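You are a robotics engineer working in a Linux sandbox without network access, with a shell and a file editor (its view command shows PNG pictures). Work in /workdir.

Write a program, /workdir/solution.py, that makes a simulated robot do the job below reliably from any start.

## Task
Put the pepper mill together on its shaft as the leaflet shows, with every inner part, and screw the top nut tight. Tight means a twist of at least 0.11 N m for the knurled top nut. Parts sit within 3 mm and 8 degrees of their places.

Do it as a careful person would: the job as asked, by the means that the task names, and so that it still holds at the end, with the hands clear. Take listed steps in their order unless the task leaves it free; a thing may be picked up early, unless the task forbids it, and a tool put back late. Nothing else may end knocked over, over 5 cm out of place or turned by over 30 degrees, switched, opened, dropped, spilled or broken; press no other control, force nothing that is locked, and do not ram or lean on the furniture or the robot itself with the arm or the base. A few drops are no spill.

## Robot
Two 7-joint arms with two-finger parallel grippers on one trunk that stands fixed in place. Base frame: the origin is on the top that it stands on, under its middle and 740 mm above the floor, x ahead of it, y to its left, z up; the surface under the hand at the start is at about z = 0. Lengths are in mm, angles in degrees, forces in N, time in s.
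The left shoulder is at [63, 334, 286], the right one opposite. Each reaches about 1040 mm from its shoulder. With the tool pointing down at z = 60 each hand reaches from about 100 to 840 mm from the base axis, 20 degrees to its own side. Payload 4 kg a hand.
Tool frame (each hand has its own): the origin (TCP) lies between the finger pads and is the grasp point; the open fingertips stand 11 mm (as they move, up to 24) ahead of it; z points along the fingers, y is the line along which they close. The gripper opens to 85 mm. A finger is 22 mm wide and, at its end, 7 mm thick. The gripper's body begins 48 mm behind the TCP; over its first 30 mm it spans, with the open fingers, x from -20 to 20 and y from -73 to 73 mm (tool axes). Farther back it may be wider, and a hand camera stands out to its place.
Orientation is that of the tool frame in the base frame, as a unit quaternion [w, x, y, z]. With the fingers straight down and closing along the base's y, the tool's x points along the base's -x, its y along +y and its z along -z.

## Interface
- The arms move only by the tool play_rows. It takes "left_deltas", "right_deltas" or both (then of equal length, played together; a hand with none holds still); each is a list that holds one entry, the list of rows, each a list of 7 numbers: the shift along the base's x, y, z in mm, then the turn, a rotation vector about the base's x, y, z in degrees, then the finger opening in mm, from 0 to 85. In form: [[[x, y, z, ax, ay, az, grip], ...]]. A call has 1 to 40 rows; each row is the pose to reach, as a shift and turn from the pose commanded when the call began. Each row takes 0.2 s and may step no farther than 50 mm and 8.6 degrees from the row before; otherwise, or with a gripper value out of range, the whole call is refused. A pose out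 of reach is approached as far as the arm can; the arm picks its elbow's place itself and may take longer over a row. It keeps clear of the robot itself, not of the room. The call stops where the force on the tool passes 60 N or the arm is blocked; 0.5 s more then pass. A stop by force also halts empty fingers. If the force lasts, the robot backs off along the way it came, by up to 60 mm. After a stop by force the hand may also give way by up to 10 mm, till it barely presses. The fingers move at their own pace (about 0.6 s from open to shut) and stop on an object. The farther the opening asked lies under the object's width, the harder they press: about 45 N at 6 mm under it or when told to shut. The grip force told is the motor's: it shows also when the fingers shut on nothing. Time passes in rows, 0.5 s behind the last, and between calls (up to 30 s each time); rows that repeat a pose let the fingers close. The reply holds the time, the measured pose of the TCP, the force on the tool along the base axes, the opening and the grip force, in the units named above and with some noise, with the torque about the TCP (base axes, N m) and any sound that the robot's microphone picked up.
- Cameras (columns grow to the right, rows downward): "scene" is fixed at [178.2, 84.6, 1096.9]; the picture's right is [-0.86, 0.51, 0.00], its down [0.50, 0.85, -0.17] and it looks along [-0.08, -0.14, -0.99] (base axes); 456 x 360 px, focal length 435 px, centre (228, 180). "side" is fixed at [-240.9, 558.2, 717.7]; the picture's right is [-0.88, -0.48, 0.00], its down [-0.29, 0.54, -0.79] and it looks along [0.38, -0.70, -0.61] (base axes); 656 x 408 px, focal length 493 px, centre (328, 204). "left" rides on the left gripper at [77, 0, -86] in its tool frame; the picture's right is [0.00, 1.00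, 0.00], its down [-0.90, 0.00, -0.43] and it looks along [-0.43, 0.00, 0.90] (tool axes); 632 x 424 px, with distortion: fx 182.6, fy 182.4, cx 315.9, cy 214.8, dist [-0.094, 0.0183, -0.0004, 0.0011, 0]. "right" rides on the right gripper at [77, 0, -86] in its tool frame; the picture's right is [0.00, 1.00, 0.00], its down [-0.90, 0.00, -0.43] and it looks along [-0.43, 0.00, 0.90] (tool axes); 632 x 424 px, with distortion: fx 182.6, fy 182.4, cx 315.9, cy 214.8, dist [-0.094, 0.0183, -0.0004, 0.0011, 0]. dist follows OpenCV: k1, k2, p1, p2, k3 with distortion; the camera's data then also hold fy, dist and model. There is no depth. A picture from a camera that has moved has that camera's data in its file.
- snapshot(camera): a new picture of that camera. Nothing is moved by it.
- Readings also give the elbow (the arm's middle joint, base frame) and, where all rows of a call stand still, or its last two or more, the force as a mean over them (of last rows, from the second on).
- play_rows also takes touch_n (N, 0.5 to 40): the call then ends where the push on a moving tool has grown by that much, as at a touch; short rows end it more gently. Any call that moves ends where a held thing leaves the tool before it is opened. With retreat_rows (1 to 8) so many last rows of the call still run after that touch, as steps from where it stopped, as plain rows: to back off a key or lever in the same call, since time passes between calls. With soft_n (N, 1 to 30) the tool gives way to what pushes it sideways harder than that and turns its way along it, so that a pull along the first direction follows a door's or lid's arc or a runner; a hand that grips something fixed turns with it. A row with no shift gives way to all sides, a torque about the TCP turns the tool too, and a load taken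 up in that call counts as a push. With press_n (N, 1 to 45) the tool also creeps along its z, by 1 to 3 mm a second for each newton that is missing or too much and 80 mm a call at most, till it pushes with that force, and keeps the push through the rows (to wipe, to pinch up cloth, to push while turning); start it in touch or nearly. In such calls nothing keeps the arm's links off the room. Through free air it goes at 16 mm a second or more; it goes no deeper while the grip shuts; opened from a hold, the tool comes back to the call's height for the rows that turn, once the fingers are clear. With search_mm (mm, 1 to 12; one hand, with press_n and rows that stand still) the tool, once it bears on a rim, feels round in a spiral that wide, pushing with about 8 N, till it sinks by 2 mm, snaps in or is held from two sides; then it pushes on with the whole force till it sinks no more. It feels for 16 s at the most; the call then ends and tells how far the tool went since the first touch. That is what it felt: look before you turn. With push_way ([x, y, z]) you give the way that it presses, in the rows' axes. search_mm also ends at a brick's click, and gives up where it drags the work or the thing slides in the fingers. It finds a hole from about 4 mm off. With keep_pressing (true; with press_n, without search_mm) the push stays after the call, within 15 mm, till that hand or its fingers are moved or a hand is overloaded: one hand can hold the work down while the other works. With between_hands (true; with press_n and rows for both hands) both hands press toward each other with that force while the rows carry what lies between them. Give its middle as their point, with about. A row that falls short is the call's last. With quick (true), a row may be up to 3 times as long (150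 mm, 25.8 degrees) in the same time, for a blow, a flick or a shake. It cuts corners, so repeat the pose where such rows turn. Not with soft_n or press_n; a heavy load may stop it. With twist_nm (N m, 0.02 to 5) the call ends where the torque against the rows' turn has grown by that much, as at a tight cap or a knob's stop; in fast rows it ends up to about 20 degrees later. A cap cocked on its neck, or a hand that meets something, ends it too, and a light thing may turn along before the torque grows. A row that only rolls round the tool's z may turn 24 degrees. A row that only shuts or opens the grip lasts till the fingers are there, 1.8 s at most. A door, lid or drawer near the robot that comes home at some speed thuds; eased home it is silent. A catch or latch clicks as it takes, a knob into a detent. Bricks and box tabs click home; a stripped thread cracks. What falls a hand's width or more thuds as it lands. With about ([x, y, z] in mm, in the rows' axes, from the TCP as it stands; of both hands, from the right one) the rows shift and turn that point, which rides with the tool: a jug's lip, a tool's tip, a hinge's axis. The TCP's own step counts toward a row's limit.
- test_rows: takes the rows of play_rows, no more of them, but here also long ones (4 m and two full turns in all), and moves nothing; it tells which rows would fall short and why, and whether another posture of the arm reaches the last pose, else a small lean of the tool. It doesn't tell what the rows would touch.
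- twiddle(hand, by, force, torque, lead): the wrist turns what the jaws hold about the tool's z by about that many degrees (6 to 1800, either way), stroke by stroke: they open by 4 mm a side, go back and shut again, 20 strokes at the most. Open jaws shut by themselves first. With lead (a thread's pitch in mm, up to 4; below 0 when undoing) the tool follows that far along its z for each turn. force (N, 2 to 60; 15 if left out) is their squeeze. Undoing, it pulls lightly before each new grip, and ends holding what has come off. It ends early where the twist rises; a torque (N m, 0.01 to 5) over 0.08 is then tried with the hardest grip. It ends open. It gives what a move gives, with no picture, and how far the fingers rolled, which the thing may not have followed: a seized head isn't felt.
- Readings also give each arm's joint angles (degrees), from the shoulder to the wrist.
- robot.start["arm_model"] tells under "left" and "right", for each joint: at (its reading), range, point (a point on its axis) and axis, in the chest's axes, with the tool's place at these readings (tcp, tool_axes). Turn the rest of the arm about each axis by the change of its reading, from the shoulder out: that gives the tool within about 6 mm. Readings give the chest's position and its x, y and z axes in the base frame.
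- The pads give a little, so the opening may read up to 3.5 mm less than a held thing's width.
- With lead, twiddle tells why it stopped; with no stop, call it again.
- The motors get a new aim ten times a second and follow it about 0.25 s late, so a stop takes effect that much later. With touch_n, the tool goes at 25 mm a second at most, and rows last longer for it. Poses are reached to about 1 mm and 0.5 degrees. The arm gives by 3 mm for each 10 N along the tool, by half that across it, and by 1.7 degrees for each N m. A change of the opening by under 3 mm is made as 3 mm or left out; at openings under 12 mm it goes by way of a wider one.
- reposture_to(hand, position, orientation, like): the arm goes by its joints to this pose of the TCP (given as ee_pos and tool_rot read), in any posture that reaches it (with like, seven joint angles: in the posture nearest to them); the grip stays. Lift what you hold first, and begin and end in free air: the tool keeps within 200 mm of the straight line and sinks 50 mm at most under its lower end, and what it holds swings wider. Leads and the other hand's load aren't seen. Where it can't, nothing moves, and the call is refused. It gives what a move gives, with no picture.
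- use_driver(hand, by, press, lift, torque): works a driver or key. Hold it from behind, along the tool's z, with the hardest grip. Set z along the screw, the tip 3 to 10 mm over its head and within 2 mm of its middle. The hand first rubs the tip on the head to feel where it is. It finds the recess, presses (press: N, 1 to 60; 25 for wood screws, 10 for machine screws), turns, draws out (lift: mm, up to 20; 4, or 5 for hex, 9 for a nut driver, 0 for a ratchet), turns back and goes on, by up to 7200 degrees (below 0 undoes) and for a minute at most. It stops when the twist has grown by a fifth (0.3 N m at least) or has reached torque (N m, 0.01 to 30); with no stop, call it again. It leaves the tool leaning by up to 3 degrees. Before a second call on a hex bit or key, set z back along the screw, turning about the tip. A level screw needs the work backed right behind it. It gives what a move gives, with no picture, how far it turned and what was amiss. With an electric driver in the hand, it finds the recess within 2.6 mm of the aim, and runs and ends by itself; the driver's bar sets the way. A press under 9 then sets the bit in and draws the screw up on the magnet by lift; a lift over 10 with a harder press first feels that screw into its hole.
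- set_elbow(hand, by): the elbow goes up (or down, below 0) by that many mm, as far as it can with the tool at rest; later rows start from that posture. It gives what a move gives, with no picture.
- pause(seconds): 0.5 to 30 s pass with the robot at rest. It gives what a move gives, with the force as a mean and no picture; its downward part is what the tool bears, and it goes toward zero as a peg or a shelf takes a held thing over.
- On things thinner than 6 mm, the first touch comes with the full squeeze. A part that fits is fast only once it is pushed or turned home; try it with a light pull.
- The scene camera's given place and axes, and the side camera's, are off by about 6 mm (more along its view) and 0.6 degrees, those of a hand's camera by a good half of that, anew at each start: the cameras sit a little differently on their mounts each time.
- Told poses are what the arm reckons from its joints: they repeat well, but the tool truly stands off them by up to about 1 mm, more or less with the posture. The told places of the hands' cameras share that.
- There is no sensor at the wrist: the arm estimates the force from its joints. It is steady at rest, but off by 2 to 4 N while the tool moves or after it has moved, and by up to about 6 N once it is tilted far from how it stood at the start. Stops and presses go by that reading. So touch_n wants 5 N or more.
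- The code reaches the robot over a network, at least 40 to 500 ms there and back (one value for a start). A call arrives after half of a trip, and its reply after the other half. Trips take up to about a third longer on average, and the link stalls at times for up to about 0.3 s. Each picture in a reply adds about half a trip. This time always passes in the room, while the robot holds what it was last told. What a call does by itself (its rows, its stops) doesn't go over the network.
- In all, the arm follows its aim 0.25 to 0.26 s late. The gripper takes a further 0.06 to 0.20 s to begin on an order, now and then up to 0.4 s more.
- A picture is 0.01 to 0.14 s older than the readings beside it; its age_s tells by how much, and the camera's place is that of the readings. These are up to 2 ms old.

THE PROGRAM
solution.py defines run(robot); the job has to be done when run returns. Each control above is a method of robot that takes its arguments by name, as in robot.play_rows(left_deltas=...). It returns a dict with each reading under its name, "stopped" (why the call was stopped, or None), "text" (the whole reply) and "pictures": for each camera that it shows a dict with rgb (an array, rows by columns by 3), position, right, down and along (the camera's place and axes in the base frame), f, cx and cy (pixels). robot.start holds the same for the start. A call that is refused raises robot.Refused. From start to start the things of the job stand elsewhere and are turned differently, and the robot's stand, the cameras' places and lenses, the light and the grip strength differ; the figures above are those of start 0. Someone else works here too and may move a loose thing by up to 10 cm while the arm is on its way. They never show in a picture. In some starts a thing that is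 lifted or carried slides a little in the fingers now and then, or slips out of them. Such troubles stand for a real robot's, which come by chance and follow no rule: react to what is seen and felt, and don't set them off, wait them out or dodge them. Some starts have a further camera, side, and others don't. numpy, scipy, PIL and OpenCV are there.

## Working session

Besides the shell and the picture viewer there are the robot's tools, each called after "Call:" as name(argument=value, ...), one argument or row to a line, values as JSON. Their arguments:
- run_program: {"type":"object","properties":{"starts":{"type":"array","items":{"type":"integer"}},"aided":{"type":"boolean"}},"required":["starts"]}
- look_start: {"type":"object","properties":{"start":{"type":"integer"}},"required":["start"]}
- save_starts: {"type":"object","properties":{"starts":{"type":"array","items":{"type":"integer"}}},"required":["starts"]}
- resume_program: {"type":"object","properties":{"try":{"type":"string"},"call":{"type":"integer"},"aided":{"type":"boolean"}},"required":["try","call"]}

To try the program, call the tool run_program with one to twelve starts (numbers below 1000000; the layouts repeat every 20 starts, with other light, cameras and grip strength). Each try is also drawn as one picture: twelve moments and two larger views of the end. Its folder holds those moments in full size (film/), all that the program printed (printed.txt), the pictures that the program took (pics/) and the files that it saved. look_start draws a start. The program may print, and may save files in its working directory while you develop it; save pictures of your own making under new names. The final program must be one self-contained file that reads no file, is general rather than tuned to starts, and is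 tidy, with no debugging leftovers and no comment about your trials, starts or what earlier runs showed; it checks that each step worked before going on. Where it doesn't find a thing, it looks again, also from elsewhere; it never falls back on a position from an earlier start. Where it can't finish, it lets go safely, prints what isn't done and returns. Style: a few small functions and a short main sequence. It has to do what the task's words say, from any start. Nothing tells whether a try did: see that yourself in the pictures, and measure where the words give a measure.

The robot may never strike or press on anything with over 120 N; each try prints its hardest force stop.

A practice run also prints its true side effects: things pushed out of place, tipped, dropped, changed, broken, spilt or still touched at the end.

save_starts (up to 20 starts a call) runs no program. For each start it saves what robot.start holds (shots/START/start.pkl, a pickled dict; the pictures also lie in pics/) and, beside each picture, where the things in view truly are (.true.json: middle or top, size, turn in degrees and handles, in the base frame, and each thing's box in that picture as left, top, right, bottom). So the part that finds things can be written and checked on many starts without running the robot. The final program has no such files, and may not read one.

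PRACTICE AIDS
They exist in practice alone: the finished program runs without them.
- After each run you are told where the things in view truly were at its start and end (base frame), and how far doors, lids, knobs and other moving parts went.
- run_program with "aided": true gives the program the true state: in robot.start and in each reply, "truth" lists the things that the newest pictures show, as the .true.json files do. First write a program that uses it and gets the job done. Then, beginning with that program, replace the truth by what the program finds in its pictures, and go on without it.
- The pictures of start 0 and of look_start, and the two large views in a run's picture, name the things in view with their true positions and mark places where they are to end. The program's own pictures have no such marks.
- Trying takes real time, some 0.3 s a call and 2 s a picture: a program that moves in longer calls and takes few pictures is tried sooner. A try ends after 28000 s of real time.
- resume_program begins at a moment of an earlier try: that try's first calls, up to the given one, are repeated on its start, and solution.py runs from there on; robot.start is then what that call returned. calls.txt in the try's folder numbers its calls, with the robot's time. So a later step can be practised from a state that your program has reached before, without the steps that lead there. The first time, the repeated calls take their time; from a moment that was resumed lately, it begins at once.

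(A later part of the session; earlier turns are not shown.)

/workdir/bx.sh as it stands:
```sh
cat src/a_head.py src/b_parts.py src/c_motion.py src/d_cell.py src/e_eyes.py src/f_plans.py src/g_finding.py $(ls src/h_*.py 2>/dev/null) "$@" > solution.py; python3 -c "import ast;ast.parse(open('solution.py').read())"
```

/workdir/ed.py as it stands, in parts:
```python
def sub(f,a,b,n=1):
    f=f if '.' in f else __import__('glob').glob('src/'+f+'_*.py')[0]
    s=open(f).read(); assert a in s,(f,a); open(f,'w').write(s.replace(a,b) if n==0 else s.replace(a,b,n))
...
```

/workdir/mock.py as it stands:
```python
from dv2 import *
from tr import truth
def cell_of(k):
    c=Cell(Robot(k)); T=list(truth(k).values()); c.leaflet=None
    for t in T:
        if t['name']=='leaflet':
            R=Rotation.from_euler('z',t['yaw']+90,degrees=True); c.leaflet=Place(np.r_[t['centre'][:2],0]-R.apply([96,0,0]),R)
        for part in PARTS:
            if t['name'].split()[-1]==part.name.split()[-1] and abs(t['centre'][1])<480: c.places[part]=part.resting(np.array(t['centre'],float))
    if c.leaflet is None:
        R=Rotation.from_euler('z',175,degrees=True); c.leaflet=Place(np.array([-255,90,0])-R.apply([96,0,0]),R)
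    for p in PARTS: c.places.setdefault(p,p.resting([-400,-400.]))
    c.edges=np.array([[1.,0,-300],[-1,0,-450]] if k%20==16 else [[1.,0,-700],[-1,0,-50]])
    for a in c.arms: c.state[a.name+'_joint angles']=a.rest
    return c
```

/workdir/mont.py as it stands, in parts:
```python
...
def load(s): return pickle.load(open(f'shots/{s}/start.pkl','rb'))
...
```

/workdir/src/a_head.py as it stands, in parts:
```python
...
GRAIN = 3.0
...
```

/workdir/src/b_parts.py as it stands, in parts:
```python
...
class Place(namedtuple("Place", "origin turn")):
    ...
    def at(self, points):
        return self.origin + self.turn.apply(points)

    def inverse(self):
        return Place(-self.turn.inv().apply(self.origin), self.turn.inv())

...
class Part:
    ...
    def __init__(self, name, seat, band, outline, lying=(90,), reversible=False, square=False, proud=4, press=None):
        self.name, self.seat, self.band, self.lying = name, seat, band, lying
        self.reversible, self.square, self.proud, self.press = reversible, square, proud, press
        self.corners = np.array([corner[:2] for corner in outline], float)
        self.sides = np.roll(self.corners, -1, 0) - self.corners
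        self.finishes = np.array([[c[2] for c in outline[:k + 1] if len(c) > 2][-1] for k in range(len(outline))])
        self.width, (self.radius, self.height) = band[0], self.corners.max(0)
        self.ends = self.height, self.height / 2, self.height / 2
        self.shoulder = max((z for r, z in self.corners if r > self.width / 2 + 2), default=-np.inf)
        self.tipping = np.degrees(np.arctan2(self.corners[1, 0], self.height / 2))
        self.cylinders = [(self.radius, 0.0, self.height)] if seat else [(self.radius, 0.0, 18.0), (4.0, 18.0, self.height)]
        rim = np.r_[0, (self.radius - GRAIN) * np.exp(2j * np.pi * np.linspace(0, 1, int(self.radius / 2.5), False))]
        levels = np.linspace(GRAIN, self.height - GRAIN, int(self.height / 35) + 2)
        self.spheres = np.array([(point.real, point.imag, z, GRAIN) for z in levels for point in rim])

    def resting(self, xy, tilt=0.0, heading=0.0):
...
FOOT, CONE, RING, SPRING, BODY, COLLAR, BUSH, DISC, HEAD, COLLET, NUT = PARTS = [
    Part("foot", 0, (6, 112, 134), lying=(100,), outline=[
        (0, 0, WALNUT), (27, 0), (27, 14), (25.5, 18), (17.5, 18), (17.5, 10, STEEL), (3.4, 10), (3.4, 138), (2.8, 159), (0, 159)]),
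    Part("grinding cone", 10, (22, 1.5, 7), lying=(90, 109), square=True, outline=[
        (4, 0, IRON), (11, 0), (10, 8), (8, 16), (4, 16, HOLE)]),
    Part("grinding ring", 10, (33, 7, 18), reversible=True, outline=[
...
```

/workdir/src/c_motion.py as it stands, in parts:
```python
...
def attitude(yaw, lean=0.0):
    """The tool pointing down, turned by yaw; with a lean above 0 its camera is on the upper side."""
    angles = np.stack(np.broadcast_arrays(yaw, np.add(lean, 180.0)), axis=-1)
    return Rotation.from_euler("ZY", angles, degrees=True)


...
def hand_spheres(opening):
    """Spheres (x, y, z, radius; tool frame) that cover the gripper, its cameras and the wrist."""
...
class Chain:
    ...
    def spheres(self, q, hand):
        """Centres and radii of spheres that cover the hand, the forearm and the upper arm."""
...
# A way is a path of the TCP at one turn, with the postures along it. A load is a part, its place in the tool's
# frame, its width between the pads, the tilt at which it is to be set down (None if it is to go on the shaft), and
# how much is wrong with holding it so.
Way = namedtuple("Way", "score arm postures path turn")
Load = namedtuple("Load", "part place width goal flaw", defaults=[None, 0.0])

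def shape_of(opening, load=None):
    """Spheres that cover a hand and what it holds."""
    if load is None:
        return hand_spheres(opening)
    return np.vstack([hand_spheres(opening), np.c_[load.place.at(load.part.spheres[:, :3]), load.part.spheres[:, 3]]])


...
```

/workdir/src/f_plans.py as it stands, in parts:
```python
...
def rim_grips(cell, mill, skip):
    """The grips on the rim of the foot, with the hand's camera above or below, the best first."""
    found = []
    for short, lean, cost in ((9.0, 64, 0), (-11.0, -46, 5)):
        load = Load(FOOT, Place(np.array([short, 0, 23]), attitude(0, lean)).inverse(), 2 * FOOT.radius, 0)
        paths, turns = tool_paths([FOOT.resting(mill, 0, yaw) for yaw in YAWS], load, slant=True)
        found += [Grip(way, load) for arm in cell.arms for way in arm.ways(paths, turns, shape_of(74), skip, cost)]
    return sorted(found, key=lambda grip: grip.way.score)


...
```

```bash
cd /workdir && cat src/h_skills.py; cat x_dev.py
```

```text
# ---------------------------------------------------------------- taking and putting

def approach(cell, way, part, opening):
    """Brings the open fingers around a part, with an eye on it."""
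    arm, planned = way.arm, cell.places[part].origin
    arm.go(way, opening)
    for stage, reach in ((way.path[0], 10), (way.path[2:4], 4)):
        arm.move(stage + cell.places[part].origin - planned, way.turn, hold=2)
        follow(cell, part, arm.look(), reach)
    path = way.path + cell.places[part].origin - planned
    arm.settle(path[4], way.turn)
    if arm.reach(path[5], way.turn, step=5.0, hold=2, touch_n=10) and np.linalg.norm(arm.tcp - path[5]) > 2.5:
        raise Trouble(f"the fingers met something at the {part.name}")


def grasp(arm, width):
    """Shuts the fingers; returns whether there is a thing of that width between them."""
    arm.move(opening=max(0, width - 8), hold=4)
    return -4.5 < arm.read("grip_width") - width < 3


def find_in_fingers(arm, view, way, reach):
    """Brings the load's place in the fingers up to date, along one way."""
    shift = match([view], arm.cell.carried, reach, axes=[way], on_table=False).shift
    arm.load = arm.load._replace(place=arm.load.place.shifted(arm.turn.inv().apply(shift)))


def take(cell, grip):
    """Takes a part, and carries it on to the shaft or to another place on the table."""
    way, load, onward = grip
    arm, part = way.arm, load.part
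    approach(cell, way, part, load.width + 16)
    cell.forget(part)
    if not grasp(arm, load.width):
        raise Trouble(f"the {part.name} is not between the fingers")
    arm.load = load
    if onward:
        put_down(cell, arm, onward)
    else:
        find_in_fingers(arm, arm.look(), arm.turn.apply([1, 0, 0]), 4)
        fit(cell, arm)


def put_down(cell, arm, way=None):
    """Sets the load on the table, in the open."""
    part = arm.load.part
    if way is None:
        arm.withdraw()
        way = putting_way(arm, arm.load, arm.joints, free_spots(cell, part))
    if way is None:
        raise Trouble(f"there is no room to set the {part.name} down")
    arm.go(way, arm.load.width + 16, lowest=3)
    arm.move(way.path[3], way.turn)
    if not any(arm.reach(way.path[5] - 25 * UP, way.turn, step=3.0, touch_n=6) and arm.tcp[2] < way.path[5, 2] + 2 for _ in range(3)):
        raise Trouble(f"the {part.name} did not get down to the table")
    if part in cell.fallen:
        cell.trail = arm.held
    else:
        cell.put(part, part.resting(part.middle(arm.held)))
    arm.let_go()
    arm.withdraw()


def lay_aside(cell, arm):
    """Marks the load to go back to the table and get a closer look."""
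    arm.load = arm.load._replace(goal=arm.load.goal or 0)
    cell.fallen.add(arm.load.part)


# ---------------------------------------------------------------- fitting

POKES = np.vstack([np.zeros(3), *(around(np.array([radius, 0.0]), np.linspace(0, 2 * np.pi, count, False))
                                  for radius, count in ((1.3, 5), (2.5, 8)))])


def roll(arm, angle, spin, force):
    """Turns the hand clockwise about the shaft while it presses down."""
    pivot = (arm.held.origin - arm.tcp) * FLAT if arm.load else np.zeros(3)
    arm.reach(None, arm.turn * Rotation.from_euler("z", angle, degrees=True), spin=spin, press_n=force, about=pivot.tolist())


def over_shaft(arm, place, height, turn):
    """Where the TCP is when a thing at this place in the fingers is on the shaft's axis at this height."""
    tcp = arm.cell.mill + height * UP - turn.apply(place.origin)
    return np.r_[tcp[:2], max(tcp[2], LOWEST_OVER_SHAFT)]


def view_mill(cell, way, opening):
    """Takes a hand to where it sees the mill, and brings the places of the mill and of the load up to date."""
    arm = way.arm
    arm.go(way, opening)
    arm.move(way.path[0], way.turn, hold=2)
    view, cell.jaws = arm.look(), way.turn.apply([0, 1, 0])
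    if arm.load:
        find_in_fingers(arm, view, UP, 6)
    follow(cell, FOOT, view, 6)
    return view


def sink(arm):
    """Lowers the load till it touches something; returns whether it got as far as the hand can take it."""
    part, place = arm.load[:2]
    low = over_shaft(arm, place, part.seat - 6, arm.turn)[2]
    touched = arm.reach(np.r_[arm.tcp[:2], low], step=3.0, touch_n=6)
    return not touched or arm.held.origin[2] < part.seat + part.proud


def find_square(arm):
    """Turns the load on the top of the shaft's square till its hole goes over it."""
    for _ in range(6):
        roll(arm, 20, 3.0, 7)
        if arm.held.origin[2] < SQUARE_TOP - 6:
            return sink(arm)


def thread(arm, turn):
    """Feels the load onto the shaft and down it; returns whether it went."""
    part, place = arm.load[:2]
    height = SHAFT_TOP
    arm.move(over_shaft(arm, place, height + 25, turn), turn)
    for poke in POKES:
        arm.settle(over_shaft(arm, place, height + 4, turn) + poke, turn)
        if sink(arm) or part.square and abs(arm.held.origin[2] - SQUARE_TOP) < 4.5 and find_square(arm):
            return True
        height = min(arm.held.origin[2], SHAFT_TOP)
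        arm.move(arm.tcp + 4 * UP, turn)


def start_nut(arm):
    """Screws the nut on by a good turn, pressing lightly so that the foot stays."""
    tcp, turn = np.r_[arm.held.origin[:2], arm.tcp[2]], arm.turn
    for stroke in range(3):
        if stroke:
            arm.let_go()
            arm.move(tcp, turn, spin=8.0)
            grasp(arm, NUT.width)
        roll(arm, STROKE, 8.0, 8)


def fit(cell, arm):
    """Puts the load on the shaft."""
    part = arm.load.part
    ways = fitting_ways(arm, arm.load, cell.mill, STROKE if part.square or part is NUT else 0)
    if not ways:
        return lay_aside(cell, arm)
    view_mill(cell, ways[0], part.width + 12)
    try:
        if not thread(arm, ways[0].turn):
            return lay_aside(cell, arm)
    except Trouble:
        if arm.load:
            raise
    cell.stack_up(part)
    if part is NUT and arm.load:
        start_nut(arm)
    arm.let_go()


def feel_height(arm, part, turn):
    """Presses a part home with the fingertips; returns the height of its bottom."""
    opening, force = part.press
    under_tips = Place((fingertip(opening) + part.height) * UP, None)
    arm.move(over_shaft(arm, under_tips, SHAFT_TOP + 5, turn), turn, opening, hold=3)
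    low = over_shaft(arm, under_tips, part.seat - 6, turn)
    if arm.reach(low, turn, step=4.0, touch_n=6) and force:
        arm.reach(hold=10, press_n=force)
        arm.reach(arm.tcp + 4 * UP, turn, hold=2)
        arm.reach(low, turn, step=2.0, touch_n=6)
    height = arm.tool.at(under_tips.origin)[2]
    arm.reach(arm.tcp + 6 * UP, turn)
    return height


def see_height(cell, part, view):
    """The height at which a view shows the last part of the stack on the shaft; far below the table if it does not."""
    def score(height):
        things = {**cell.group(FOOT, cell.places[FOOT]), part: cell.places[FOOT].shifted(height * UP)}
        return match([view], things, 2).score
    return max([-999, *np.arange(part.seat, SHAFT_TOP, 4)], key=score)


def check_seat(cell):
    """Makes sure that the last part is in its place, and takes hold of it again if it hangs above.

    The fingers press crosswise to the way they held it, which levels a part that has cocked.
    """
    part = cell.stack[-1]
    ways = [way for arm in cell.arms for way in fitting_ways(arm, hold(part), cell.mill)]
    if not ways:
        raise Trouble("the mill is out of reach")
    way = min(ways, key=lambda way: way.score + 15 * bool(part.press) * abs(way.turn.apply([0, 1, 0]) @ cell.jaws))
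    view = view_mill(cell, way, part.width + 12)
    height = feel_height(way.arm, part, way.turn) if part.press else see_height(cell, part, view)
    if height < part.seat - 4:
        cell.unstack()
        raise Trouble(f"the {part.name} is not on the shaft")
    if height < max(part.seat + 3, 90):
        cell.seated = part
    elif part is not BUSH:
        way.arm.move(over_shaft(way.arm, hold(part).place, height + 25, way.turn), way.turn, part.width + 12, hold=3)
        way.arm.move(over_shaft(way.arm, hold(part).place, height, way.turn), way.turn, step=5.0, touch_n=10)
        if grasp(way.arm, part.width):
            cell.unstack()
            way.arm.load = hold(part)


def screw_down(cell, way):
    """Turns the nut till the twist stops it twice running."""
    arm, stops = way.arm, 0
    view_mill(cell, way, NUT.width + 12)
    arm.move(way.path[1], way.turn)
    arm.settle(cell.mill + 182.5 * UP, way.turn)
    if not grasp(arm, NUT.width):
        cell.unstack()
        raise Trouble("the top nut is not on the shaft")
    arm.let_go()
    for _ in range(10):
        arm.settle(cell.mill + max(arm.tcp[2], 178) * UP, arm.turn)
        stopped = cell.call("twiddle", hand=arm.name, by=90 if stops else 1080, force=15, lead=1, torque=0.2 + 0.05 * stops)
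        stops = stops + 1 if stopped and "twist" in stopped else 0
        if stops == 2:
            arm.move(arm.tcp + 30 * UP)
            cell.tight = abs(feel_height(arm, NUT, arm.turn) - NUT.seat) < 2.5
            return


def tighten(cell):
    """One hand holds the foot while the other screws the nut tight."""
    ways = plan_tightening(cell, cell.mill)
    if not ways:
        raise Trouble("there is no room to hold the foot")
    holder, turner = (way.arm for way in ways)
    approach(cell, ways[0], FOOT, 74)
    if not grasp(holder, 2 * FOOT.radius):
        raise Trouble("the foot is not between the fingers")
    holder.parked = True
    try:
        screw_down(cell, ways[1])
    finally:
        holder.parked = False
        turner.park()
    holder.park()


# ---------------------------------------------------------------- the job

def next_grip(cell):
    """The grip on the next part, to fit it or to bring it into the open first; or on a thing that hinders that."""
    part, mill = PARTS[len(cell.stack)], cell.mill
    if cell.places[FOOT].tilt > 1 or not (workable(cell, mill) if part is CONE else fitters(cell, mill)):
        part = FOOT
    elif cell.places[part].tilt < 1:
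        direct = grips(cell, part, cell.places[part], fitters(cell, mill))
        if direct and direct[0].way.score < EASY:
            return direct[0]
    movable = PARTS[len(cell.stack):] + [FOOT]
    distances = {each: np.linalg.norm(cell.places[each].origin - cell.places[part].origin) for each in movable}
    for each in sorted(movable, key=distances.get):
        if distances[each] < 150 and (grip := plan_shift(cell, each)):
            return grip
    cell.forget(part)
    raise Trouble(f"the {part.name} lies where no hand can take it")


def advance(cell):
    """Takes the step that is due."""
    arm = cell.carrier
    if not cell.surveyed:
        survey(cell)
    elif cell.missing:
        search(cell)
    elif arm:
        (fit if arm.load.goal is None else put_down)(cell, arm)
    elif cell.stack == PARTS:
        tighten(cell)
    elif cell.seated is not cell.stack[-1]:
        check_seat(cell)
    else:
        take(cell, next_grip(cell))


def give_up(cell):
    """Sets down what is held, takes the hands away and tells what is not done."""
    for arm in cell.arms:
        if arm.load:
            lay_aside(cell, arm)
            attempt(put_down, cell, arm)
        attempt(arm.park)
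    left = PARTS[PARTS.index(cell.seated) + 1:-1]
    print("Not done:", ", ".join([f"fitting the {part.name}" for part in left] + ["screwing the top nut tight"]))


def run(robot):
    cell, steps, troubles = Cell(robot), Counter(), Counter()
    while not cell.tight and steps[cell.seated] < 30 and troubles[cell.seated] < 12 and cell.vain_searches < 3:
        stage = cell.seated
        cell.troubles = troubles[stage]
        steps[stage] += 1
        troubles[stage] += not attempt(advance, cell)
    if cell.tight:
        print("The mill is together and its top nut is tight.")
    else:
        give_up(cell)
# ---- development hooks: log against the truth, save views
import pickle,time,sys
np.set_printoptions(suppress=True,precision=1,linewidth=200)
TRUE={}; LOG=open('log.txt','w',buffering=1); CELL=[None]; COUNT=[0]
def log(*a): print('%6.1f c%d'%(CELL[0].state['t'],COUNT[0]),*a,file=LOG)
def short(p): return p.name.split()[-1]
def note_truth(cell):
    for t in cell.state.get('truth') or []:
        for part in PARTS:
            if t['name'].split()[-1]==short(part) and (abs(t['centre'][1])<480 or t['name'] in('pepper mill '+short(part),part.name)): TRUE[part]=dict(t,t=cell.state['t'])
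def tr(part):
    t=TRUE.get(part)
    return '' if not t else f"[{short(part)} true {np.array(t['centre'])} z{t['foot_top_z'][0]:.0f} tilt {t['tilt']:.0f} yaw {t['yaw']:.0f}{'' if t['t']==CELL[0].state['t'] else ' old'}]"
_call=Cell.call
def call(self,control,**k):
    CELL[0]=self; COUNT[0]+=1
    try:
        r=_call(self,control,**k)
        if control!='play_rows' and control!='snapshot' or r and 'as much as' not in r:
            log('  >',control,[l.split('; the commanded')[0][:150] for l in self.state['text'].split('\n') if not l.startswith(('t:','left_','right_','chest','left joints','right joints','taken'))])
        return r
    finally:
        if control=='snapshot': note_truth(self)
        snd=[l for l in self.state.get('text','').split('\n') if 'sound' in l.lower() or 'heard' in l.lower()]
        if snd: log('  sound',snd)
Cell.call=call
_look=Cell.look
def look(self,camera,mount=np.zeros(6)):
    v=_look(self,camera,mount); f=sys._getframe(1); names=[]
    while f and len(names)<4: names.append(f.f_code.co_name); f=f.f_back
    tag=[n for n in names if n not in('look','overlook','<genexpr>','<listcomp>','wrapped')]+['x']
    a=self.carrier; P=lambda pl:(pl.origin,pl.turn.as_quat()); pic=dict(v.picture); pic['rgb']=cv2.imencode('.png',pic['rgb'])[1]
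    pickle.dump(dict(picture=pic,blockers=v.blockers,mount=mount,camera=camera,truth=self.state.get('truth'),places={p.name:P(q) for p,q in self.places.items()},
        stack=len(self.stack),held=a and (a.load.part.name,P(a.held),P(a.tool)),leaflet=self.leaflet and P(self.leaflet),state={k:v for k,v in self.state.items() if k.startswith(('left_','right_'))}),
        open('v%04d_%s.pkl'%(self.state['t'],tag[0]),'wb'))
    return v
Cell.look=look
def wrap(name,after,before=None):
    f=globals()[name]
    def wrapped(*a,**k):
        b=before and before(*a,**k)
        try: r=f(*a,**k)
        except Trouble as e:
            if not getattr(e,'seen',0): log('TROUBLE in',name,':',str(e)[:200]); e.seen=1
            raise
        after(r,b,*a,**k); return r
    globals()[name]=wrapped
def err(part,place): return (part.middle(place)-TRUE[part]['centre'])[:2] if part in TRUE else '?'
LAST=[None]
_match=match
def match(*a,**k): LAST[0]=r=_match(*a,**k); return r
wrap('calibrate',lambda r,b,c,v:log('mount',np.round(r,2).tolist(),len(v)))
wrap('survey',lambda r,b,c:log('surveyed',{short(p):err(p,q).round(1).tolist() if p in TRUE else q.origin[:2].round().tolist() for p,q in c.places.items()},'missing',[p.name for p in c.missing],'leaflet',c.leaflet.origin))
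wrap('examine',lambda r,b,c,p,q,s:log('examine',short(p),q.origin,'tilt %.0f'%q.tilt,'->',r and (p.middle(r),round(r.tilt),round(np.degrees(np.arctan2(*r.turn.apply(UP)[1::-1])))),'q %.2f'%LAST[0].quality,tr(p)))
wrap('follow',lambda r,b,c,p,v,reach:log('  follow',short(p),'moved',(c.places[p].origin-b)[:2],'err',err(p,c.places[p]),'q %.2f'%LAST[0].quality if LAST[0] else 'unseen'),lambda c,p,v,reach:(LAST.__setitem__(0,None),c.places[p].origin)[1])
wrap('search',lambda r,b,c:log('found',[(short(p),round(c.places[p].tilt),tr(p)) for p in b if p in c.places]),lambda c:(log('search',[p.name for p in c.missing],c.trail.origin),c.missing)[1])
def true_in_hand(arm):
    part=arm.load.part
    return arm.turn.inv().apply(np.array(TRUE[part]['centre'])-part.middle(arm.held)) if part in TRUE else '?'
def b_take(c,g): log('take',short(g.load.part),g.way.arm.name,'score %.0f'%g.way.score,'lean %.0f'%(180-Place(0,g.way.turn).tilt),'at',c.places[g.load.part].origin,'tilt %.0f'%c.places[g.load.part].tilt,'-> fit' if g.load.goal is None else '-> put %d flaw %.1f'%(g.load.goal,g.load.flaw))
wrap('take',lambda r,b,c,g:0,b_take)
wrap('grasp',lambda r,b,a,w:log('  grasp',w,'reads',a.read('grip_width'),a.read('grip_force'),r))
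wrap('put_down',lambda r,b,c,*a:log('put down',short(b),c.places[b].origin if b in c.places else c.trail.origin),lambda c,a,*w:a.load.part)
wrap('lay_aside',lambda r,b,c,a:log("LAY ASIDE"))
wrap('view_mill',lambda r,b,c,w,o:w.arm.load and log('  in hand: slid %.1f'%(w.arm.load.place.origin-b)[2],'true-believed',true_in_hand(w.arm),tr(w.arm.load.part)),lambda c,w,o:w.arm.load and w.arm.load.place.origin)
wrap('sink',lambda r,b,a:log('  sink',short(a.load.part),(a.held.origin-a.cell.mill).round(1),a.read('wrist_force'),r))
wrap('find_square',lambda r,b,a:log('  square',r,'turned %.0f'%np.degrees((a.turn*b.inv()).magnitude())),lambda a:a.turn)
wrap('feel_height',lambda r,b,a,p,t:log('  felt',short(p),'%.1f'%r,'seat',p.seat))
wrap('see_height',lambda r,b,c,p,v:log('  seen',short(p),r,'seat',p.seat))
wrap('check_seat',lambda r,b,c:log('checked',short(c.seated),tr(b),tr(FOOT)),lambda c:c.stack[-1])
wrap('approach',lambda r,b,c,w,p,o:o==74 and log('  holder',w.arm.name,'lean',round(w.turn.apply([1,0,0])[2],2),'score %.0f'%w.score,w.arm.tcp-c.mill,w.arm.read('wrist_force')))
wrap('tighten',lambda r,b,c:log('tight',c.tight))
def checkpoint(c):
    N=lambda p:PARTS.index(p); P=lambda pl:pl and (pl.origin,pl.turn.as_quat())
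    L=lambda l:l and (N(l.part),P(l.place),*l[2:])
    d=dict(model=c.state['arm_model'],leaflet=P(c.leaflet),edges=c.edges,places={N(p):P(q) for p,q in c.places.items()},stack=len(c.stack),seated=N(c.seated),jaws=c.jaws,surveyed=c.surveyed,
        fallen=[N(p) for p in c.fallen],trail=P(c.trail),random=c.random.bit_generator.state,arms=[(a.opening,L(a.load),a.mount,a.parked,a.came and (a.came[0].postures,a.came[0].path,a.came[0].turn.as_quat(),a.came[1])) for a in c.arms])
    CK[COUNT[0]]=d; pickle.dump(CK,open('ck.pkl','wb'))
CK={}
wrap('advance',lambda *a:0,checkpoint)
_wd=Arm.withdraw
def wd(a,level=0):
    if a.load and a.came: log('  carry from level',level)
    _wd(a,level)
Arm.withdraw=wd
_tv=Arm.travel
def tv(a,*k):
    if a.load: log('  carry by route')
    _tv(a,*k)
Arm.travel=tv
wrap('mouth',lambda r,b,v,m:log('  mouth %.1f'%r))
_run=run
def run(robot):
    try: _run(robot)
    finally:
        c=CELL[0]; log('END cpu %.0f'%time.process_time())
        try:
            c.call('snapshot',camera='scene')
            for p in PARTS: log(tr(p))
        except Exception as e: log(e)
```

```bash
cd /workdir && cat src/e_eyes.py src/g_finding.py
```

```text
# ---------------------------------------------------------------- seeing

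def unit(vectors):
    return vectors / np.linalg.norm(vectors, axis=-1, keepdims=True)


def around(profile, angles):
    """Points or directions (radius, height), turned about the z axis."""
    return np.stack([profile[..., 0] * np.cos(angles), profile[..., 0] * np.sin(angles), profile[..., 1] + 0 * angles], -1)


def first_hits(part, eye, rays):
    """How far along each ray the part is met; all in the part's frame."""
    (r0, z0), (b, a), (x, y, z) = part.corners.T, part.sides.T, rays.T[..., None]
    g, h = b * (eye[2] - z0) + a * r0, b * z
    dd, od, oo = x * x + y * y, eye[0] * x + eye[1] * y, eye[:2] @ eye[:2]
    root = np.sqrt(np.abs(a * a * (od * od - dd * oo) + dd * g * g - 2 * od * g * h + oo * h * h))
    t = (g * h - a * a * od - a * root) / (a * a * dd - h * h + 1e-12)
    r, z = np.hypot(eye[0] + t * x, eye[1] + t * y) - r0, eye[2] + t * z - z0
    on = (np.abs(r * a - z * b) < 0.01) & (np.abs((r * b + z * a) / (a * a + b * b) - 0.5) <= 0.5)
    return np.where(on, t, np.inf).min(1)


@lru_cache(None)
def patches_of(part):
    """Small patches that cover a part: their middles, their normals (as long as their areas) and finishes."""
    areas = 2 * np.pi * (part.corners[:, 0] + part.sides[:, 0] / 2) * np.linalg.norm(part.sides, axis=1)
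    ends, k = np.r_[0, np.cumsum(areas)], np.arange(1000) + 0.5
    side, share = np.divmod(np.interp(k / len(k) * ends[-1], ends, np.arange(len(ends))), 1)
    side, angles = side.astype(int), k * np.pi * (3 - np.sqrt(5))
    normals = around(unit(part.sides)[side, ::-1] * [1, -1], angles) * ends[-1] / len(k)
    return around(part.corners[side] + share[:, None] * part.sides[side], angles), normals, part.finishes[side]


def contours_of(part, eye):
    """Short pieces of a part's rims and of its outline as seen from eye: their middles and their spans."""
    way = unit(part.sides)
    sharp = ((way * np.roll(way, 1, 0)).sum(1) < 0.7) & (part.corners[:, 0] > 0)
    angles, rims = np.linspace(0, 2 * np.pi, 60, False), part.corners[sharp, None]
    points, spans = [around(rims, angles)], [around(rims * [angles[1], 0], angles + np.pi / 2)]
    for corner, side, (b, a) in zip(part.corners, part.sides, way):
        cos = (a * corner[0] + b * (eye[2] - corner[1])) / (a * np.hypot(*eye[:2]) + 1e-9)
        if a > 0 and abs(cos) < 1:
            count = int(np.linalg.norm(side) / 2.5) + 1
            angles = np.arctan2(eye[1], eye[0]) + np.arccos(cos) * np.array([[1], [-1]]) + np.zeros(count)
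            points.append(around(corner + np.outer((np.arange(count) + 0.5) / count, side) + [0.05, 0], angles))
            spans.append(around(side / count, angles))
    return [np.vstack([piece.reshape(-1, 3) for piece in pieces]) for pieces in (points, spans)]


def misfit(differences):
    """How badly colours with these differences agree."""
    return 0.5 * (differences * differences) @ SPREAD ** -2


def colours_against_table(rgb):
    """The warmth, greenness and brightness of each pixel against those of the bare table around it."""
    logs = np.log(rgb.astype(np.float32) + 10)
    blue = logs[..., 2] - logs[..., 0]
    colours = (logs - np.median(logs[blue >= np.percentile(blue, 80)], axis=0)) @ np.float32([[1, -0.5, 0], [0, 1, 1], [-1, -0.5, 0]])
    small, tint = cv2.resize(colours, None, fx=0.25, fy=0.25, interpolation=cv2.INTER_AREA), 0
    for _ in range(2):
        weight = np.exp(-2 * misfit(small - tint))[..., None]
        sums = cv2.GaussianBlur(np.dstack([small * weight, weight]), None, 6)
        tint = sums[..., :3] / (sums[..., 3:] + 0.04)
    return colours - cv2.resize(tint, logs.shape[1::-1])


class View:
    """A picture, its camera, and spheres that cover what of the robot may be in its way."""

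    def __init__(self, picture, blockers, mount=np.zeros(6)):
        self.picture, self.blockers, self.image = picture, blockers, colours_against_table(picture["rgb"])
        self.aim(mount)

    def aim(self, mount):
        """Corrects the camera's given place by a shift and a turn along its own axes."""
        axes = np.array([self.picture[name] for name in ("right", "down", "along")]).T
        self.eye = self.picture["position"] + axes @ mount[:3]
        self.axes = axes @ Rotation.from_rotvec(mount[3:], degrees=True).as_matrix()

    def pixels(self, points):
        x, y, z = np.moveaxis((points - self.eye) @ self.axes, -1, 0)
        x, y = x / np.maximum(z, 1), y / np.maximum(z, 1)
        k1, k2, p1, p2, k3 = self.picture.get("dist", np.zeros(5))
        r2 = np.minimum(x * x + y * y, 9)
        gain = 1 + r2 * (k1 + r2 * (k2 + r2 * k3)) + 2 * (p1 * y + p2 * x)
        f, fy = self.picture["f"], self.picture.get("fy", self.picture["f"])
        return np.stack([self.picture["cx"] + f * (x * gain + p2 * r2), self.picture["cy"] + fy * (y * gain + p1 * r2)], -1)

    def colours(self, points):
        """The colours at a table of points; not numbers outside of the picture."""
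        if not points.size:
            return points
        return cv2.remap(self.image, np.float32(self.pixels(points)), None, cv2.INTER_LINEAR, borderValue=[np.nan] * 3)

    def rays(self, points):
        """Directions and distances from the camera to points."""
        far = np.linalg.norm(points - self.eye, axis=-1)
        return (points - self.eye) / far[..., None], far

    def behind(self, points, spheres):
        """Which points lie behind one of the spheres."""
        (rays, far), (toward, near), radii = self.rays(points), self.rays(spheres[:, :3]), spheres[:, 3]
        cones = np.where(near > radii + 25, np.sqrt(np.abs(1 - (radii / near) ** 2)), 2)
        return ((rays @ toward.T > cones) & (far[:, None] > near - radii)).any(1)

    def shows(self, points, things=None):
        """Which points are in the picture, and hidden neither by the robot nor by the things."""
        size = np.array(self.image.shape[1::-1])
        shown = (np.abs(self.pixels(points) - size / 2) < size / 2 - 2).all(1)
        shown[shown] = ~self.behind(points[shown], self.blockers)
        for part, place in (things or {}).items():
            rays, far = self.rays(points[shown])
            shown[shown] = first_hits(part, place.inverse().at(self.eye), rays @ place.turn.as_matrix()) > far - 0.5
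        return shown

    def shows_well(self, part, place):
        """Whether the camera looks down at most of a part's lower end."""
        points = place.at(part.spheres[part.spheres[:, 2] < 50, :3])
        return self.rays(place.origin)[0][2] < -0.6 and self.shows(points).mean() > 0.8


class Sketch:
    """What a view should show of some things: shaded patches, pairs of points astride contours, and table around them."""

    def __init__(self, view, things, others, on_table):
        self.view, self.hiding = view, {**others, **things}
        self.add_patches(things)
        self.add_contours(things, on_table)
        self.size = self.areas.sum() + self.lengths.sum()

    def add_patches(self, things):
        rows = [(place.at(patches_of(part)[0]), place.turn.apply(patches_of(part)[1]), patches_of(part)[2])
                for part, place in things.items()]
        points, normals, finishes = map(np.concatenate, zip(*rows))
        rays, far = self.view.rays(points)
        areas = -(rays * normals).sum(1) * (self.view.picture["f"] / far) ** 2
        seen = areas > 0
        seen[seen] = self.view.shows(points[seen], self.hiding)
        rays, normals, shades = rays[seen], unit(normals[seen]), FINISHES[finishes[seen]]
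        upward = np.clip(0.5 + rays[:, 2] - 2 * (rays * normals).sum(1) * normals[:, 2], 0, 1)
        self.points, self.areas, self.evenness = points[seen], areas[seen], EVENNESS[finishes[seen]]
        self.shades = shades[:, 0] + np.float32(upward[:, None]) * (shades[:, 1] - shades[:, 0])

    def add_contours(self, things, on_table):
        view, rows = self.view, []
        for part, place in things.items():
            points, spans = contours_of(part, place.inverse().at(view.eye))
            rows.append((place.at(points), place.turn.apply(spans)))
        points, spans = map(np.concatenate, zip(*rows))
        seen = view.shows(points, self.hiding)
        points, (rays, far) = points[seen], view.rays(points[seen])
        across = np.cross(rays, spans[seen])
        pixel = unit(across) * far[:, None] / view.picture["f"]
        self.pairs = points + 0.7 * pixel, points - 0.7 * pixel
        self.lengths = np.linalg.norm(across, axis=1) * view.picture["f"] / far
        halo = np.vstack([points + 2.5 * pixel, points - 2.5 * pixel])
        bores, beyond = np.array([(*part.middle(place), 5.0) for part, place in things.items()]), 3 * halo - 2 * view.eye
        bare = view.shows(beyond, self.hiding) & ~view.behind(beyond, bores) & on_table
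        self.halo, self.halo_areas = halo[bare], 3 * np.tile(self.lengths, 2)[bare]

    def scores(self, shifts):
        """How much better than bare table the things explain the picture, at each of the shifts."""
        faces, halo, inner, outer = (self.view.colours(points + shifts[:, None]) for points in (self.points, self.halo, *self.pairs))
        terms = ((np.minimum(misfit(faces), 4) - np.minimum(misfit(faces - self.shades) * self.evenness, 6), self.areas),
                 (-np.clip(misfit(halo) - 1, 0, 3), self.halo_areas),
                 (10 * np.sqrt(np.linalg.norm(inner - outer, axis=-1)) - 3, self.lengths))
        return sum(np.nan_to_num(term) @ weights for term, weights in terms)


Match = namedtuple("Match", "shift score quality")


def match(views, things, reach, others=None, axes=np.eye(3)[:2], on_table=True):
    """The shift along axes, within about reach, at which the things fit the views best."""
    sketches = [Sketch(view, things, others or {}, on_table) for view in views]
    best, step, count = np.zeros(3), reach / 3, 3
    while step > reach / 60:
        shifts = best + step * np.array(list(product(range(-count, count + 1), repeat=len(axes)))) @ axes
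        scores = sum(sketch.scores(shifts) for sketch in sketches)
        best, step, count = shifts[scores.argmax()], step / 2.5, 2
    return Match(best, scores.max(), scores.max() / (sum(sketch.size for sketch in sketches) + 20))


def floor_map(views, height=0, slack=0, known=()):
    """The views' vote on each point of GRID: -1 for bare table, 1 for something within slack that is not a known cylinder."""
    points, votes, weights = (GRID + height * UP).reshape(-1, 3), 0.0, 1e-9
    for view in views:
        rays, far = view.rays(points)
        shown = rays[:, 2] < -0.55
        shown[shown] = view.shows(points[shown]) & ~view.behind(points[shown], spheres_over(known))
        weight = (shown * rays[:, 2] ** 4 * (view.picture["f"] / far) ** 2).reshape(GRID.shape[:2])
        stuff = (misfit(view.colours(GRID + height * UP)) > 2) & (weight > 0)
        near = cv2.distanceTransform(np.uint8(~stuff), cv2.DIST_L2, 5) * GRID_STEP <= slack
        votes, weights = votes + weight * (2 * near - 1), weights + weight
    return np.float32(votes / weights)


# ---------------------------------------------------------------- finding things

# Outlooks of the left hand over the table (x, y, the camera's height, yaw); the right hand's are their mirror images.
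OUTLOOKS = [(290, 60, 300, 180), (135, 30, 380, 0), (0, 140, 300, 60), (190, 190, 300, 270), (300, 310, 300, 105), (190, 440, 310, 150)]


def outlooks(cell, arms, xy, height, yaw, standoff, lean):
    """The ways to where a hand's camera is at about this height and yaw, standoff short of xy."""
    yaws, lifts = (grid.ravel() for grid in np.meshgrid(YAWS, [0, 15, 40, 80, 140]))
    turns = attitude(yaws, lean)
    tcps = np.r_[xy[:2], height] + np.outer(lifts, UP) + attitude(yaws).apply([standoff, 0, 0]) - turns.apply(CAMERA)
    cost = 0.3 * lifts + (0 if yaw is None else 0.25 * np.abs((yaws - yaw + 180) % 360 - 180))
    paths = np.stack([tcps * FLAT + np.outer(np.maximum(tcps[:, 2], TRAVEL_Z), UP), tcps], 1)
    return [way for arm in arms for way in arm.ways(paths, turns, shape_of(arm.opening if arm.load else 85, arm.load), cost=cost)]


def overlook(cell, xy, height, yaw=None, standoff=0.0, lean=0, arms=None):
    """A view of xy, with the hand at another lean if there is no room for this one; None if no hand gets there."""
    arms = arms or ([cell.carrier] if cell.carrier else cell.arms)
    for stance in ((standoff, lean), (standoff, lean + 30), (-70, 45), (100, 0)):
        way = min(outlooks(cell, arms, xy, height, yaw, *stance), key=lambda way: way.score, default=None)
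        if way and attempt(way.arm.go, way, 85):
            if way.path[1, 2] < TRAVEL_Z:
                way.arm.reach(way.path[1], way.turn, hold=2)
            return way.arm.look()


def sweep(cell, arm):
    """An arm's views of its half of the table."""
    views = [overlook(cell, (x, arm.side * y), height, arm.side * yaw, arms=[arm]) for x, y, height, yaw in OUTLOOKS]
    return list(filter(None, views))


def find_leaflet(views):
    """The place of the middle of the leaflet's front edge, with x pointing away from the robot; or None."""
    floor, best = floor_map(views), (0.6, None)
    offsets = np.stack(np.meshgrid(*[np.arange(-95, 96) * GRID_STEP] * 2, 0.0, indexing="ij"), -1)[:, :, 0]
    for heading in [*np.arange(-40, 41, 1.5), *np.arange(140, 221, 1.5)]:
        turn = Rotation.from_euler("z", heading, degrees=True)
        back, side, _ = np.moveaxis(offsets @ turn.as_matrix(), -1, 0)
        edge = np.where((back > 0) & (np.abs(side) < 210), 1, -1 - 2 * (back > 0)) * (np.abs(back) < 21) * (np.abs(side) < 270)
        fits = cv2.filter2D(floor, -1, np.float32(edge / np.abs(edge).sum()), borderType=cv2.BORDER_CONSTANT)
        fits *= (np.abs(GRID[..., 1]) < 280) & (GRID @ turn.apply([1, 0, 0]) > 60)
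        if fits.max() > best[0]:
            best = fits.max(), Place(GRID.reshape(-1, 3)[fits.argmax()], turn)
    return best[1]


def find_edges(views):
    """The lines that bound the bare table."""
    bare = cv2.morphologyEx(np.uint8(floor_map(views) < -0.5), cv2.MORPH_OPEN, np.ones((5, 5)))
    count, labels, boxes, _ = cv2.connectedComponentsWithStats(bare)
    if count < 2:
        raise Trouble("the table is not in sight")
    return ConvexHull(GRID[labels == 1 + boxes[1:, 4].argmax(), :2]).equations


def blobs(cell, views, slack):
    """The middles and radii of the things on the table that are not accounted for."""
    stuff = floor_map(views, 9, slack, cell.obstacles()) > 0.2
    points = GRID[stuff] + 9 * UP
    stuff[stuff] = (cell.inland(points) > 6 + slack) & ((room_gaps(points, cell.leaflet) > -5) | (np.abs(points[:, 1]) > 485))
    boxes = cv2.connectedComponentsWithStats(np.uint8(stuff))[2][1:, :4]
    found = [((GRID[row, column] + GRID[row + rows - 1, column + columns - 1]) / 2, max(rows, columns) * GRID_STEP / 2 - slack)
             for column, row, columns, rows in boxes]
    return [(middle, radius) for middle, radius in found if abs(middle[1]) < 485]


def judge(cell, views, part, place, reach, count=3):
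    """The place near this one where a part fits the nearest views that show it, and the match; None if none does."""
    views = sorted((view for view in views if view.shows_well(part, place)), key=lambda view: view.rays(place.origin)[1])[:count]
    if not views:
        return place, None
    others = {other: cell.places[other] for other in (FOOT, BODY, HEAD) if other in cell.places and other not in cell.group(part, place)}
    others.update(cell.carried)
    found = match(views, cell.group(part, place), reach, others)
    if reach > 3 and np.linalg.norm(found.shift) > 4 and found.quality > 0:
        return judge(cell, views, part, place.shifted(found.shift), 3, count)
    return place.shifted(found.shift), found


def best_pose(cell, groups, part, middle, reach, count):
    """The place and match of a part at its likeliest attitude around middle; each group of views is matched by itself."""
    def trial(tilt, heading):
        place = part.resting(middle, tilt, heading)
        found = [pair for views in groups if (pair := judge(cell, views, part, place, reach, count))[1]]
        if not found:
            return -np.inf, place, None
        origin, score, quality = (np.mean(column, axis=0) for column in zip(*[(at.origin, *fit[1:]) for at, fit in found]))
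        return score * (1 + 0.02 * place.axis @ cell.trail.axis), Place(origin, place.turn), Match(None, score, quality)

    def best(attitudes):
        return max((trial(*angles) for angles in attitudes), key=lambda found: found[0])[1:]

    if part not in cell.fallen:
        return best([(0, 0)])
    place, found = best([(0, 0), *product(part.lying, range(0, 180, 30))] if part.reversible else
                        [(0, 0), (180, 0), *product(part.lying, range(0, 360, 30))])
    for step in (12, 5, 2) if round(place.tilt) % 180 else ():
        middle, reach = part.middle(place), 2
        place, found = best([(round(place.tilt), place.heading + k * step) for k in (-1, 0, 1)])
    return place, found


def mouth(view, middle):
    """Half the width to which the square hole opens in the upper face of the drive disc; its underside has the wider lead-in."""
    halves, spread = np.arange(2, 6.1, 0.1), np.linspace(-2.5, 2.5, 15)
    out, along = around(np.array([1.0, 0.0]), np.radians(np.arange(0, 360, 3) + np.array([[0], [90]])))[:, :, None, None]
    points = middle + DISC.height / 2 * UP + out * halves[:, None, None] + along * spread[:, None]
    light = view.colours(points.reshape(-1, len(spread), 3))[..., 2].mean(1).reshape(4, -1, len(halves))
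    slopes = np.nan_to_num(np.abs(light[..., 4:] - light[..., :-4]))
    sides = slopes[:, (slopes ** 2).sum((0, 2)).argmax()]
    edges = sides[:, 1:-1] > np.maximum(sides[:, :-2], sides[:, 2:]).clip(0.05)
    return np.sort((edges * halves[3:-3]).max(1))[-2]


def examine(cell, part, place, sure):
    """The place of a part that seems to be here, from two close views if there is room for them; None if it is not there."""
    middle, size = part.middle(place), max(max(each.height, 2 * each.radius) for each in cell.missing)
    height, lean = (max(size, 30) + 32, -30) if size < 60 and cell.missing == [part] else (size + 110, 0)
    places = dict(cell.places)
    cell.put(part, place)
    try:
        views = list(filter(None, (overlook(cell, middle, height, yaw, 27, lean) for yaw in (130, 230))))
    finally:
        cell.places = places
    if not views:
        return place if sure else None
    place, found = best_pose(cell, [[view] for view in views], part, middle, 6, 1)
    if not found or found.quality < GOOD:
        return None
    if part is DISC and part in cell.fallen and round(place.tilt) != 90:
        widths = [mouth(view, part.middle(judge(cell, [view], part, place, 3)[0])) for view in views if view.shows_well(part, place)]
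        return part.resting(part.middle(place), 180 * (max(widths, default=0) > 4.15))
    return place


def identify(cell, views, rough=False):
    """Gives the missing parts the places of the blobs that they fit best, with a closer look where in doubt."""
    slack, count = (9, 1) if rough else (0, 3)
    wanted, spots = cell.missing, blobs(cell, views, slack)
    scores, trials = np.zeros((len(wanted), len(spots))), {}
    for (i, part), (j, (middle, radius)) in product(enumerate(wanted), enumerate(spots)):
        if 0.4 * part.radius - slack < radius < part.radius + 0.6 * part.height + 8:
            _, found = trials[i, j] = best_pose(cell, [views], part, middle, 6 + slack + abs(radius - part.radius), count)
            scores[i, j] = found.score if found and found.quality > FAIR else 0
    while scores.any():
        i, j = max(zip(*linear_sum_assignment(scores, maximize=True)), key=lambda pair: scores[pair])
        part, (place, found), scores[i, j] = wanted[i], trials[i, j], 0
        if not rough and (part in cell.fallen or found.quality < SURE):
            place = examine(cell, part, place, found.quality > SURE)
        if place and cylinder_gaps(part.middle(place), cell.obstacles()) > -3:
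            cell.put(part, place)
            scores[i], scores[:, j] = 0, 0


def calibrate(cell, views):
    """How a camera sits on its mount, from where its views show the same parts."""
    marks = [part for part in (FOOT, RING, COLLAR, BUSH, DISC, HEAD, COLLET) if part in cell.places]
    tops = np.array([cell.places[part].origin + min(part.height, 18) * UP for part in marks]).reshape(-1, 3)

    def misses(x):
        for view in views:
            view.aim(x[:6])
        points = tops + np.c_[x[6:].reshape(-1, 2), np.zeros(len(marks))]
        errors = [view.pixels(points[k]) - pixel for view, k, pixel in sightings]
        return np.r_[np.ravel(errors) / 0.15, x[:3] / 3, x[3:6] / 0.4, x[6:] / 10]

    x = np.zeros(6 + 2 * len(marks))
    for reach in (20, 3):
        sightings = []
        for view, (k, part) in product(views, enumerate(marks)):
            place, found = judge(cell, [view], part, cell.places[part].shifted([*x[6 + 2 * k:8 + 2 * k], 0]), reach)
            if found and found.quality > GOOD:
                sightings.append((view, k, view.pixels(place.origin + tops[k, 2] * UP)))
        x = least_squares(misses, x, loss="soft_l1").x
        misses(x)
    return x[:6]


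def survey(cell):
    """Finds the leaflet and the parts, and calibrates the hands' cameras on the way."""
    for arm in cell.arms:
        arm.move(np.clip(arm.tcp, [-np.inf, -np.inf, 340], [380, np.inf, np.inf]))
    for arm in sorted(cell.arms, key=lambda arm: -arm.side * arm.tcp[1]):
        arm.park()
    leaflet = find_leaflet([cell.look("scene")])
    cell.leaflet = leaflet and leaflet.shifted(leaflet.turn.apply([-20, 0, 0]))
    halves = [sweep(cell, arm) for arm in cell.arms]
    views = halves[0] + halves[1]
    cell.leaflet = find_leaflet(views) or cell.leaflet
    if cell.leaflet is None:
        raise Trouble("the leaflet is not in sight")
    cell.edges = find_edges(views)
    identify(cell, views, rough=True)
    for arm, half in zip(cell.arms, halves):
        arm.mount = calibrate(cell, half)
    cell.leaflet, cell.edges = find_leaflet(views) or cell.leaflet, find_edges(views)
    cell.places.clear()
    cell.surveyed = True
    identify(cell, views)


def follow(cell, part, view, reach):
    """Brings a part's place up to date; it must be about where it was."""
    was = cell.places[part].origin
    place, found = judge(cell, [view], part, cell.places[part], reach)
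    if found and found.quality < FAIR:
        cell.forget(part)
        raise Trouble(f"the {part.name} is gone from its place")
    cell.put(part, place)
    if np.linalg.norm(place.origin - was) > 8:
        raise Trouble(f"the {part.name} has moved")


def search(cell):
    """Looks for the missing parts around where one was last seen, then farther, then all over the table."""
    trail = cell.trail.origin * FLAT
    for radius, count in ((50, 2), (190, 5), (None, 0)):
        if radius:
            spots = trail + around(np.array([radius, 0.0]), np.linspace(0, 2 * np.pi, count, False) + np.pi / 2)
            views = list(filter(None, (overlook(cell, spot, 310, standoff=20) for spot in spots)))
        else:
            views = [view for arm in cell.arms for view in sweep(cell, arm)]
        for part in [part for part in cell.places if part not in cell.stack[1:]]:
            place, found = judge(cell, views, part, cell.places[part], 6)
            cell.put(part, place)
            if found and found.quality < FAIR:
                cell.forget(part)
        cell.fallen.update(cell.missing)
        identify(cell, views)
        if not cell.missing:
            cell.vain_searches = 0
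            return
    cell.vain_searches += 1
    raise Trouble("not found: " + ", ".join(part.name for part in cell.missing))
```

```bash
cd /workdir && cat ed.py && cat plan20.py | head -40 && python3 - <<'E'
from ed import *
sub('b','''        rim = np.r_[0, (self.radius - GRAIN) * np.exp(2j * np.pi * np.linspace(0, 1, int(self.radius / 2.5), False))]
        levels = np.linspace(GRAIN, self.height - GRAIN, int(self.height / 35) + 2)
        self.spheres = np.array([(point.real, point.imag, z, GRAIN) for z in levels for point in rim])
''','''        self.spheres = np.array([(point.real, point.imag, z, GRAIN) for radius, low, high in self.cylinders
                                 for z in np.linspace(low + GRAIN, high - GRAIN, int((high - low) / 35) + 2)
                                 for point in np.r_[0, (radius - GRAIN) * np.exp(2j * np.pi * np.linspace(0, 1, int(radius / 2.5), False))]])
''')
sub('c','''# frame, its width between the pads, the tilt at which it is to be set down (None if it is to go on the shaft), and
# how much is wrong with holding it so.''','''# frame, its width between the pads, the tilt at which it is to be set down (None if it is to go on the shaft), how
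# much is wrong with holding it so, and the parts that ride on it.''')
sub('c','''"part place width goal flaw", defaults=[None, 0.0])''','''"part place width goal flaw riders", defaults=[None, 0.0, ()])''')
sub('c','''    return np.vstack([hand_spheres(opening), np.c_[load.place.at(load.part.spheres[:, :3]), load.part.spheres[:, 3]]])''',
'''    spheres = np.vstack([load.part.spheres, *(rider.spheres + [0, 0, rider.seat, 0] for rider in load.riders)])
    return np.vstack([hand_spheres(opening), np.c_[load.place.at(spheres[:, :3]), spheres[:, 3]]])''')
sub('f','''attitude(0, lean)).inverse(), 2 * FOOT.radius, 0)''','''attitude(0, lean)).inverse(), 2 * FOOT.radius, 0, 0, cell.stack[1:])''')
E
sh bx.sh x_dev.py; time python3 plan20.py 9 15 8 2>&1 | tail -20
```

```text
def sub(f,a,b,n=1):
    f=f if '.' in f else __import__('glob').glob('src/'+f+'_*.py')[0]
    s=open(f).read(); assert a in s,(f,a); open(f,'w').write(s.replace(a,b) if n==0 else s.replace(a,b,n))
def cut(f,a,b,new):
    f=__import__('glob').glob('src/'+f+'_*.py')[0]; s=open(f).read(); i=s.index(a); j=s.index(b,i) if b else len(s); open(f,'w').write(s[:i]+new+s[j:])
from mock import *
for k in map(int,sys.argv[1:]):
    c=cell_of(k); out=[]
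    try:
        if not workable(c,c.mill):
            g=plan_shift(c,FOOT); s=free_spots(c,FOOT)[0]; c.put(FOOT,FOOT.resting(s)); out.append('FOOT%.0f'%g.way.score)
        for p in PARTS[1:]:
            if c.places[p].origin[0]>-390:
                g=next_grip(c); out.append('%s%s%.0f'%(p.name.split()[-1][:5],'' if g.load.goal is None else '*',g.way.score))
            c.stack_up(p)
    except Trouble as e: out.append(str(e))
    print(k,*out,flush=True)
9 FOOT18 cone18 ring17 sprin16 body16 colla17 bush17 disc*25 head18 colle18 nut17
15 cone18 ring16 sprin16 body16 colla17 bush17 disc*29 head*22 colle18 nut19
8 cone*73 ring16 sprin16 body16 colla16 bush24 disc*17 head*16 colle20 nut*124
real	0m34.716s
user	0m33.717s
sys	0m0.701s
```

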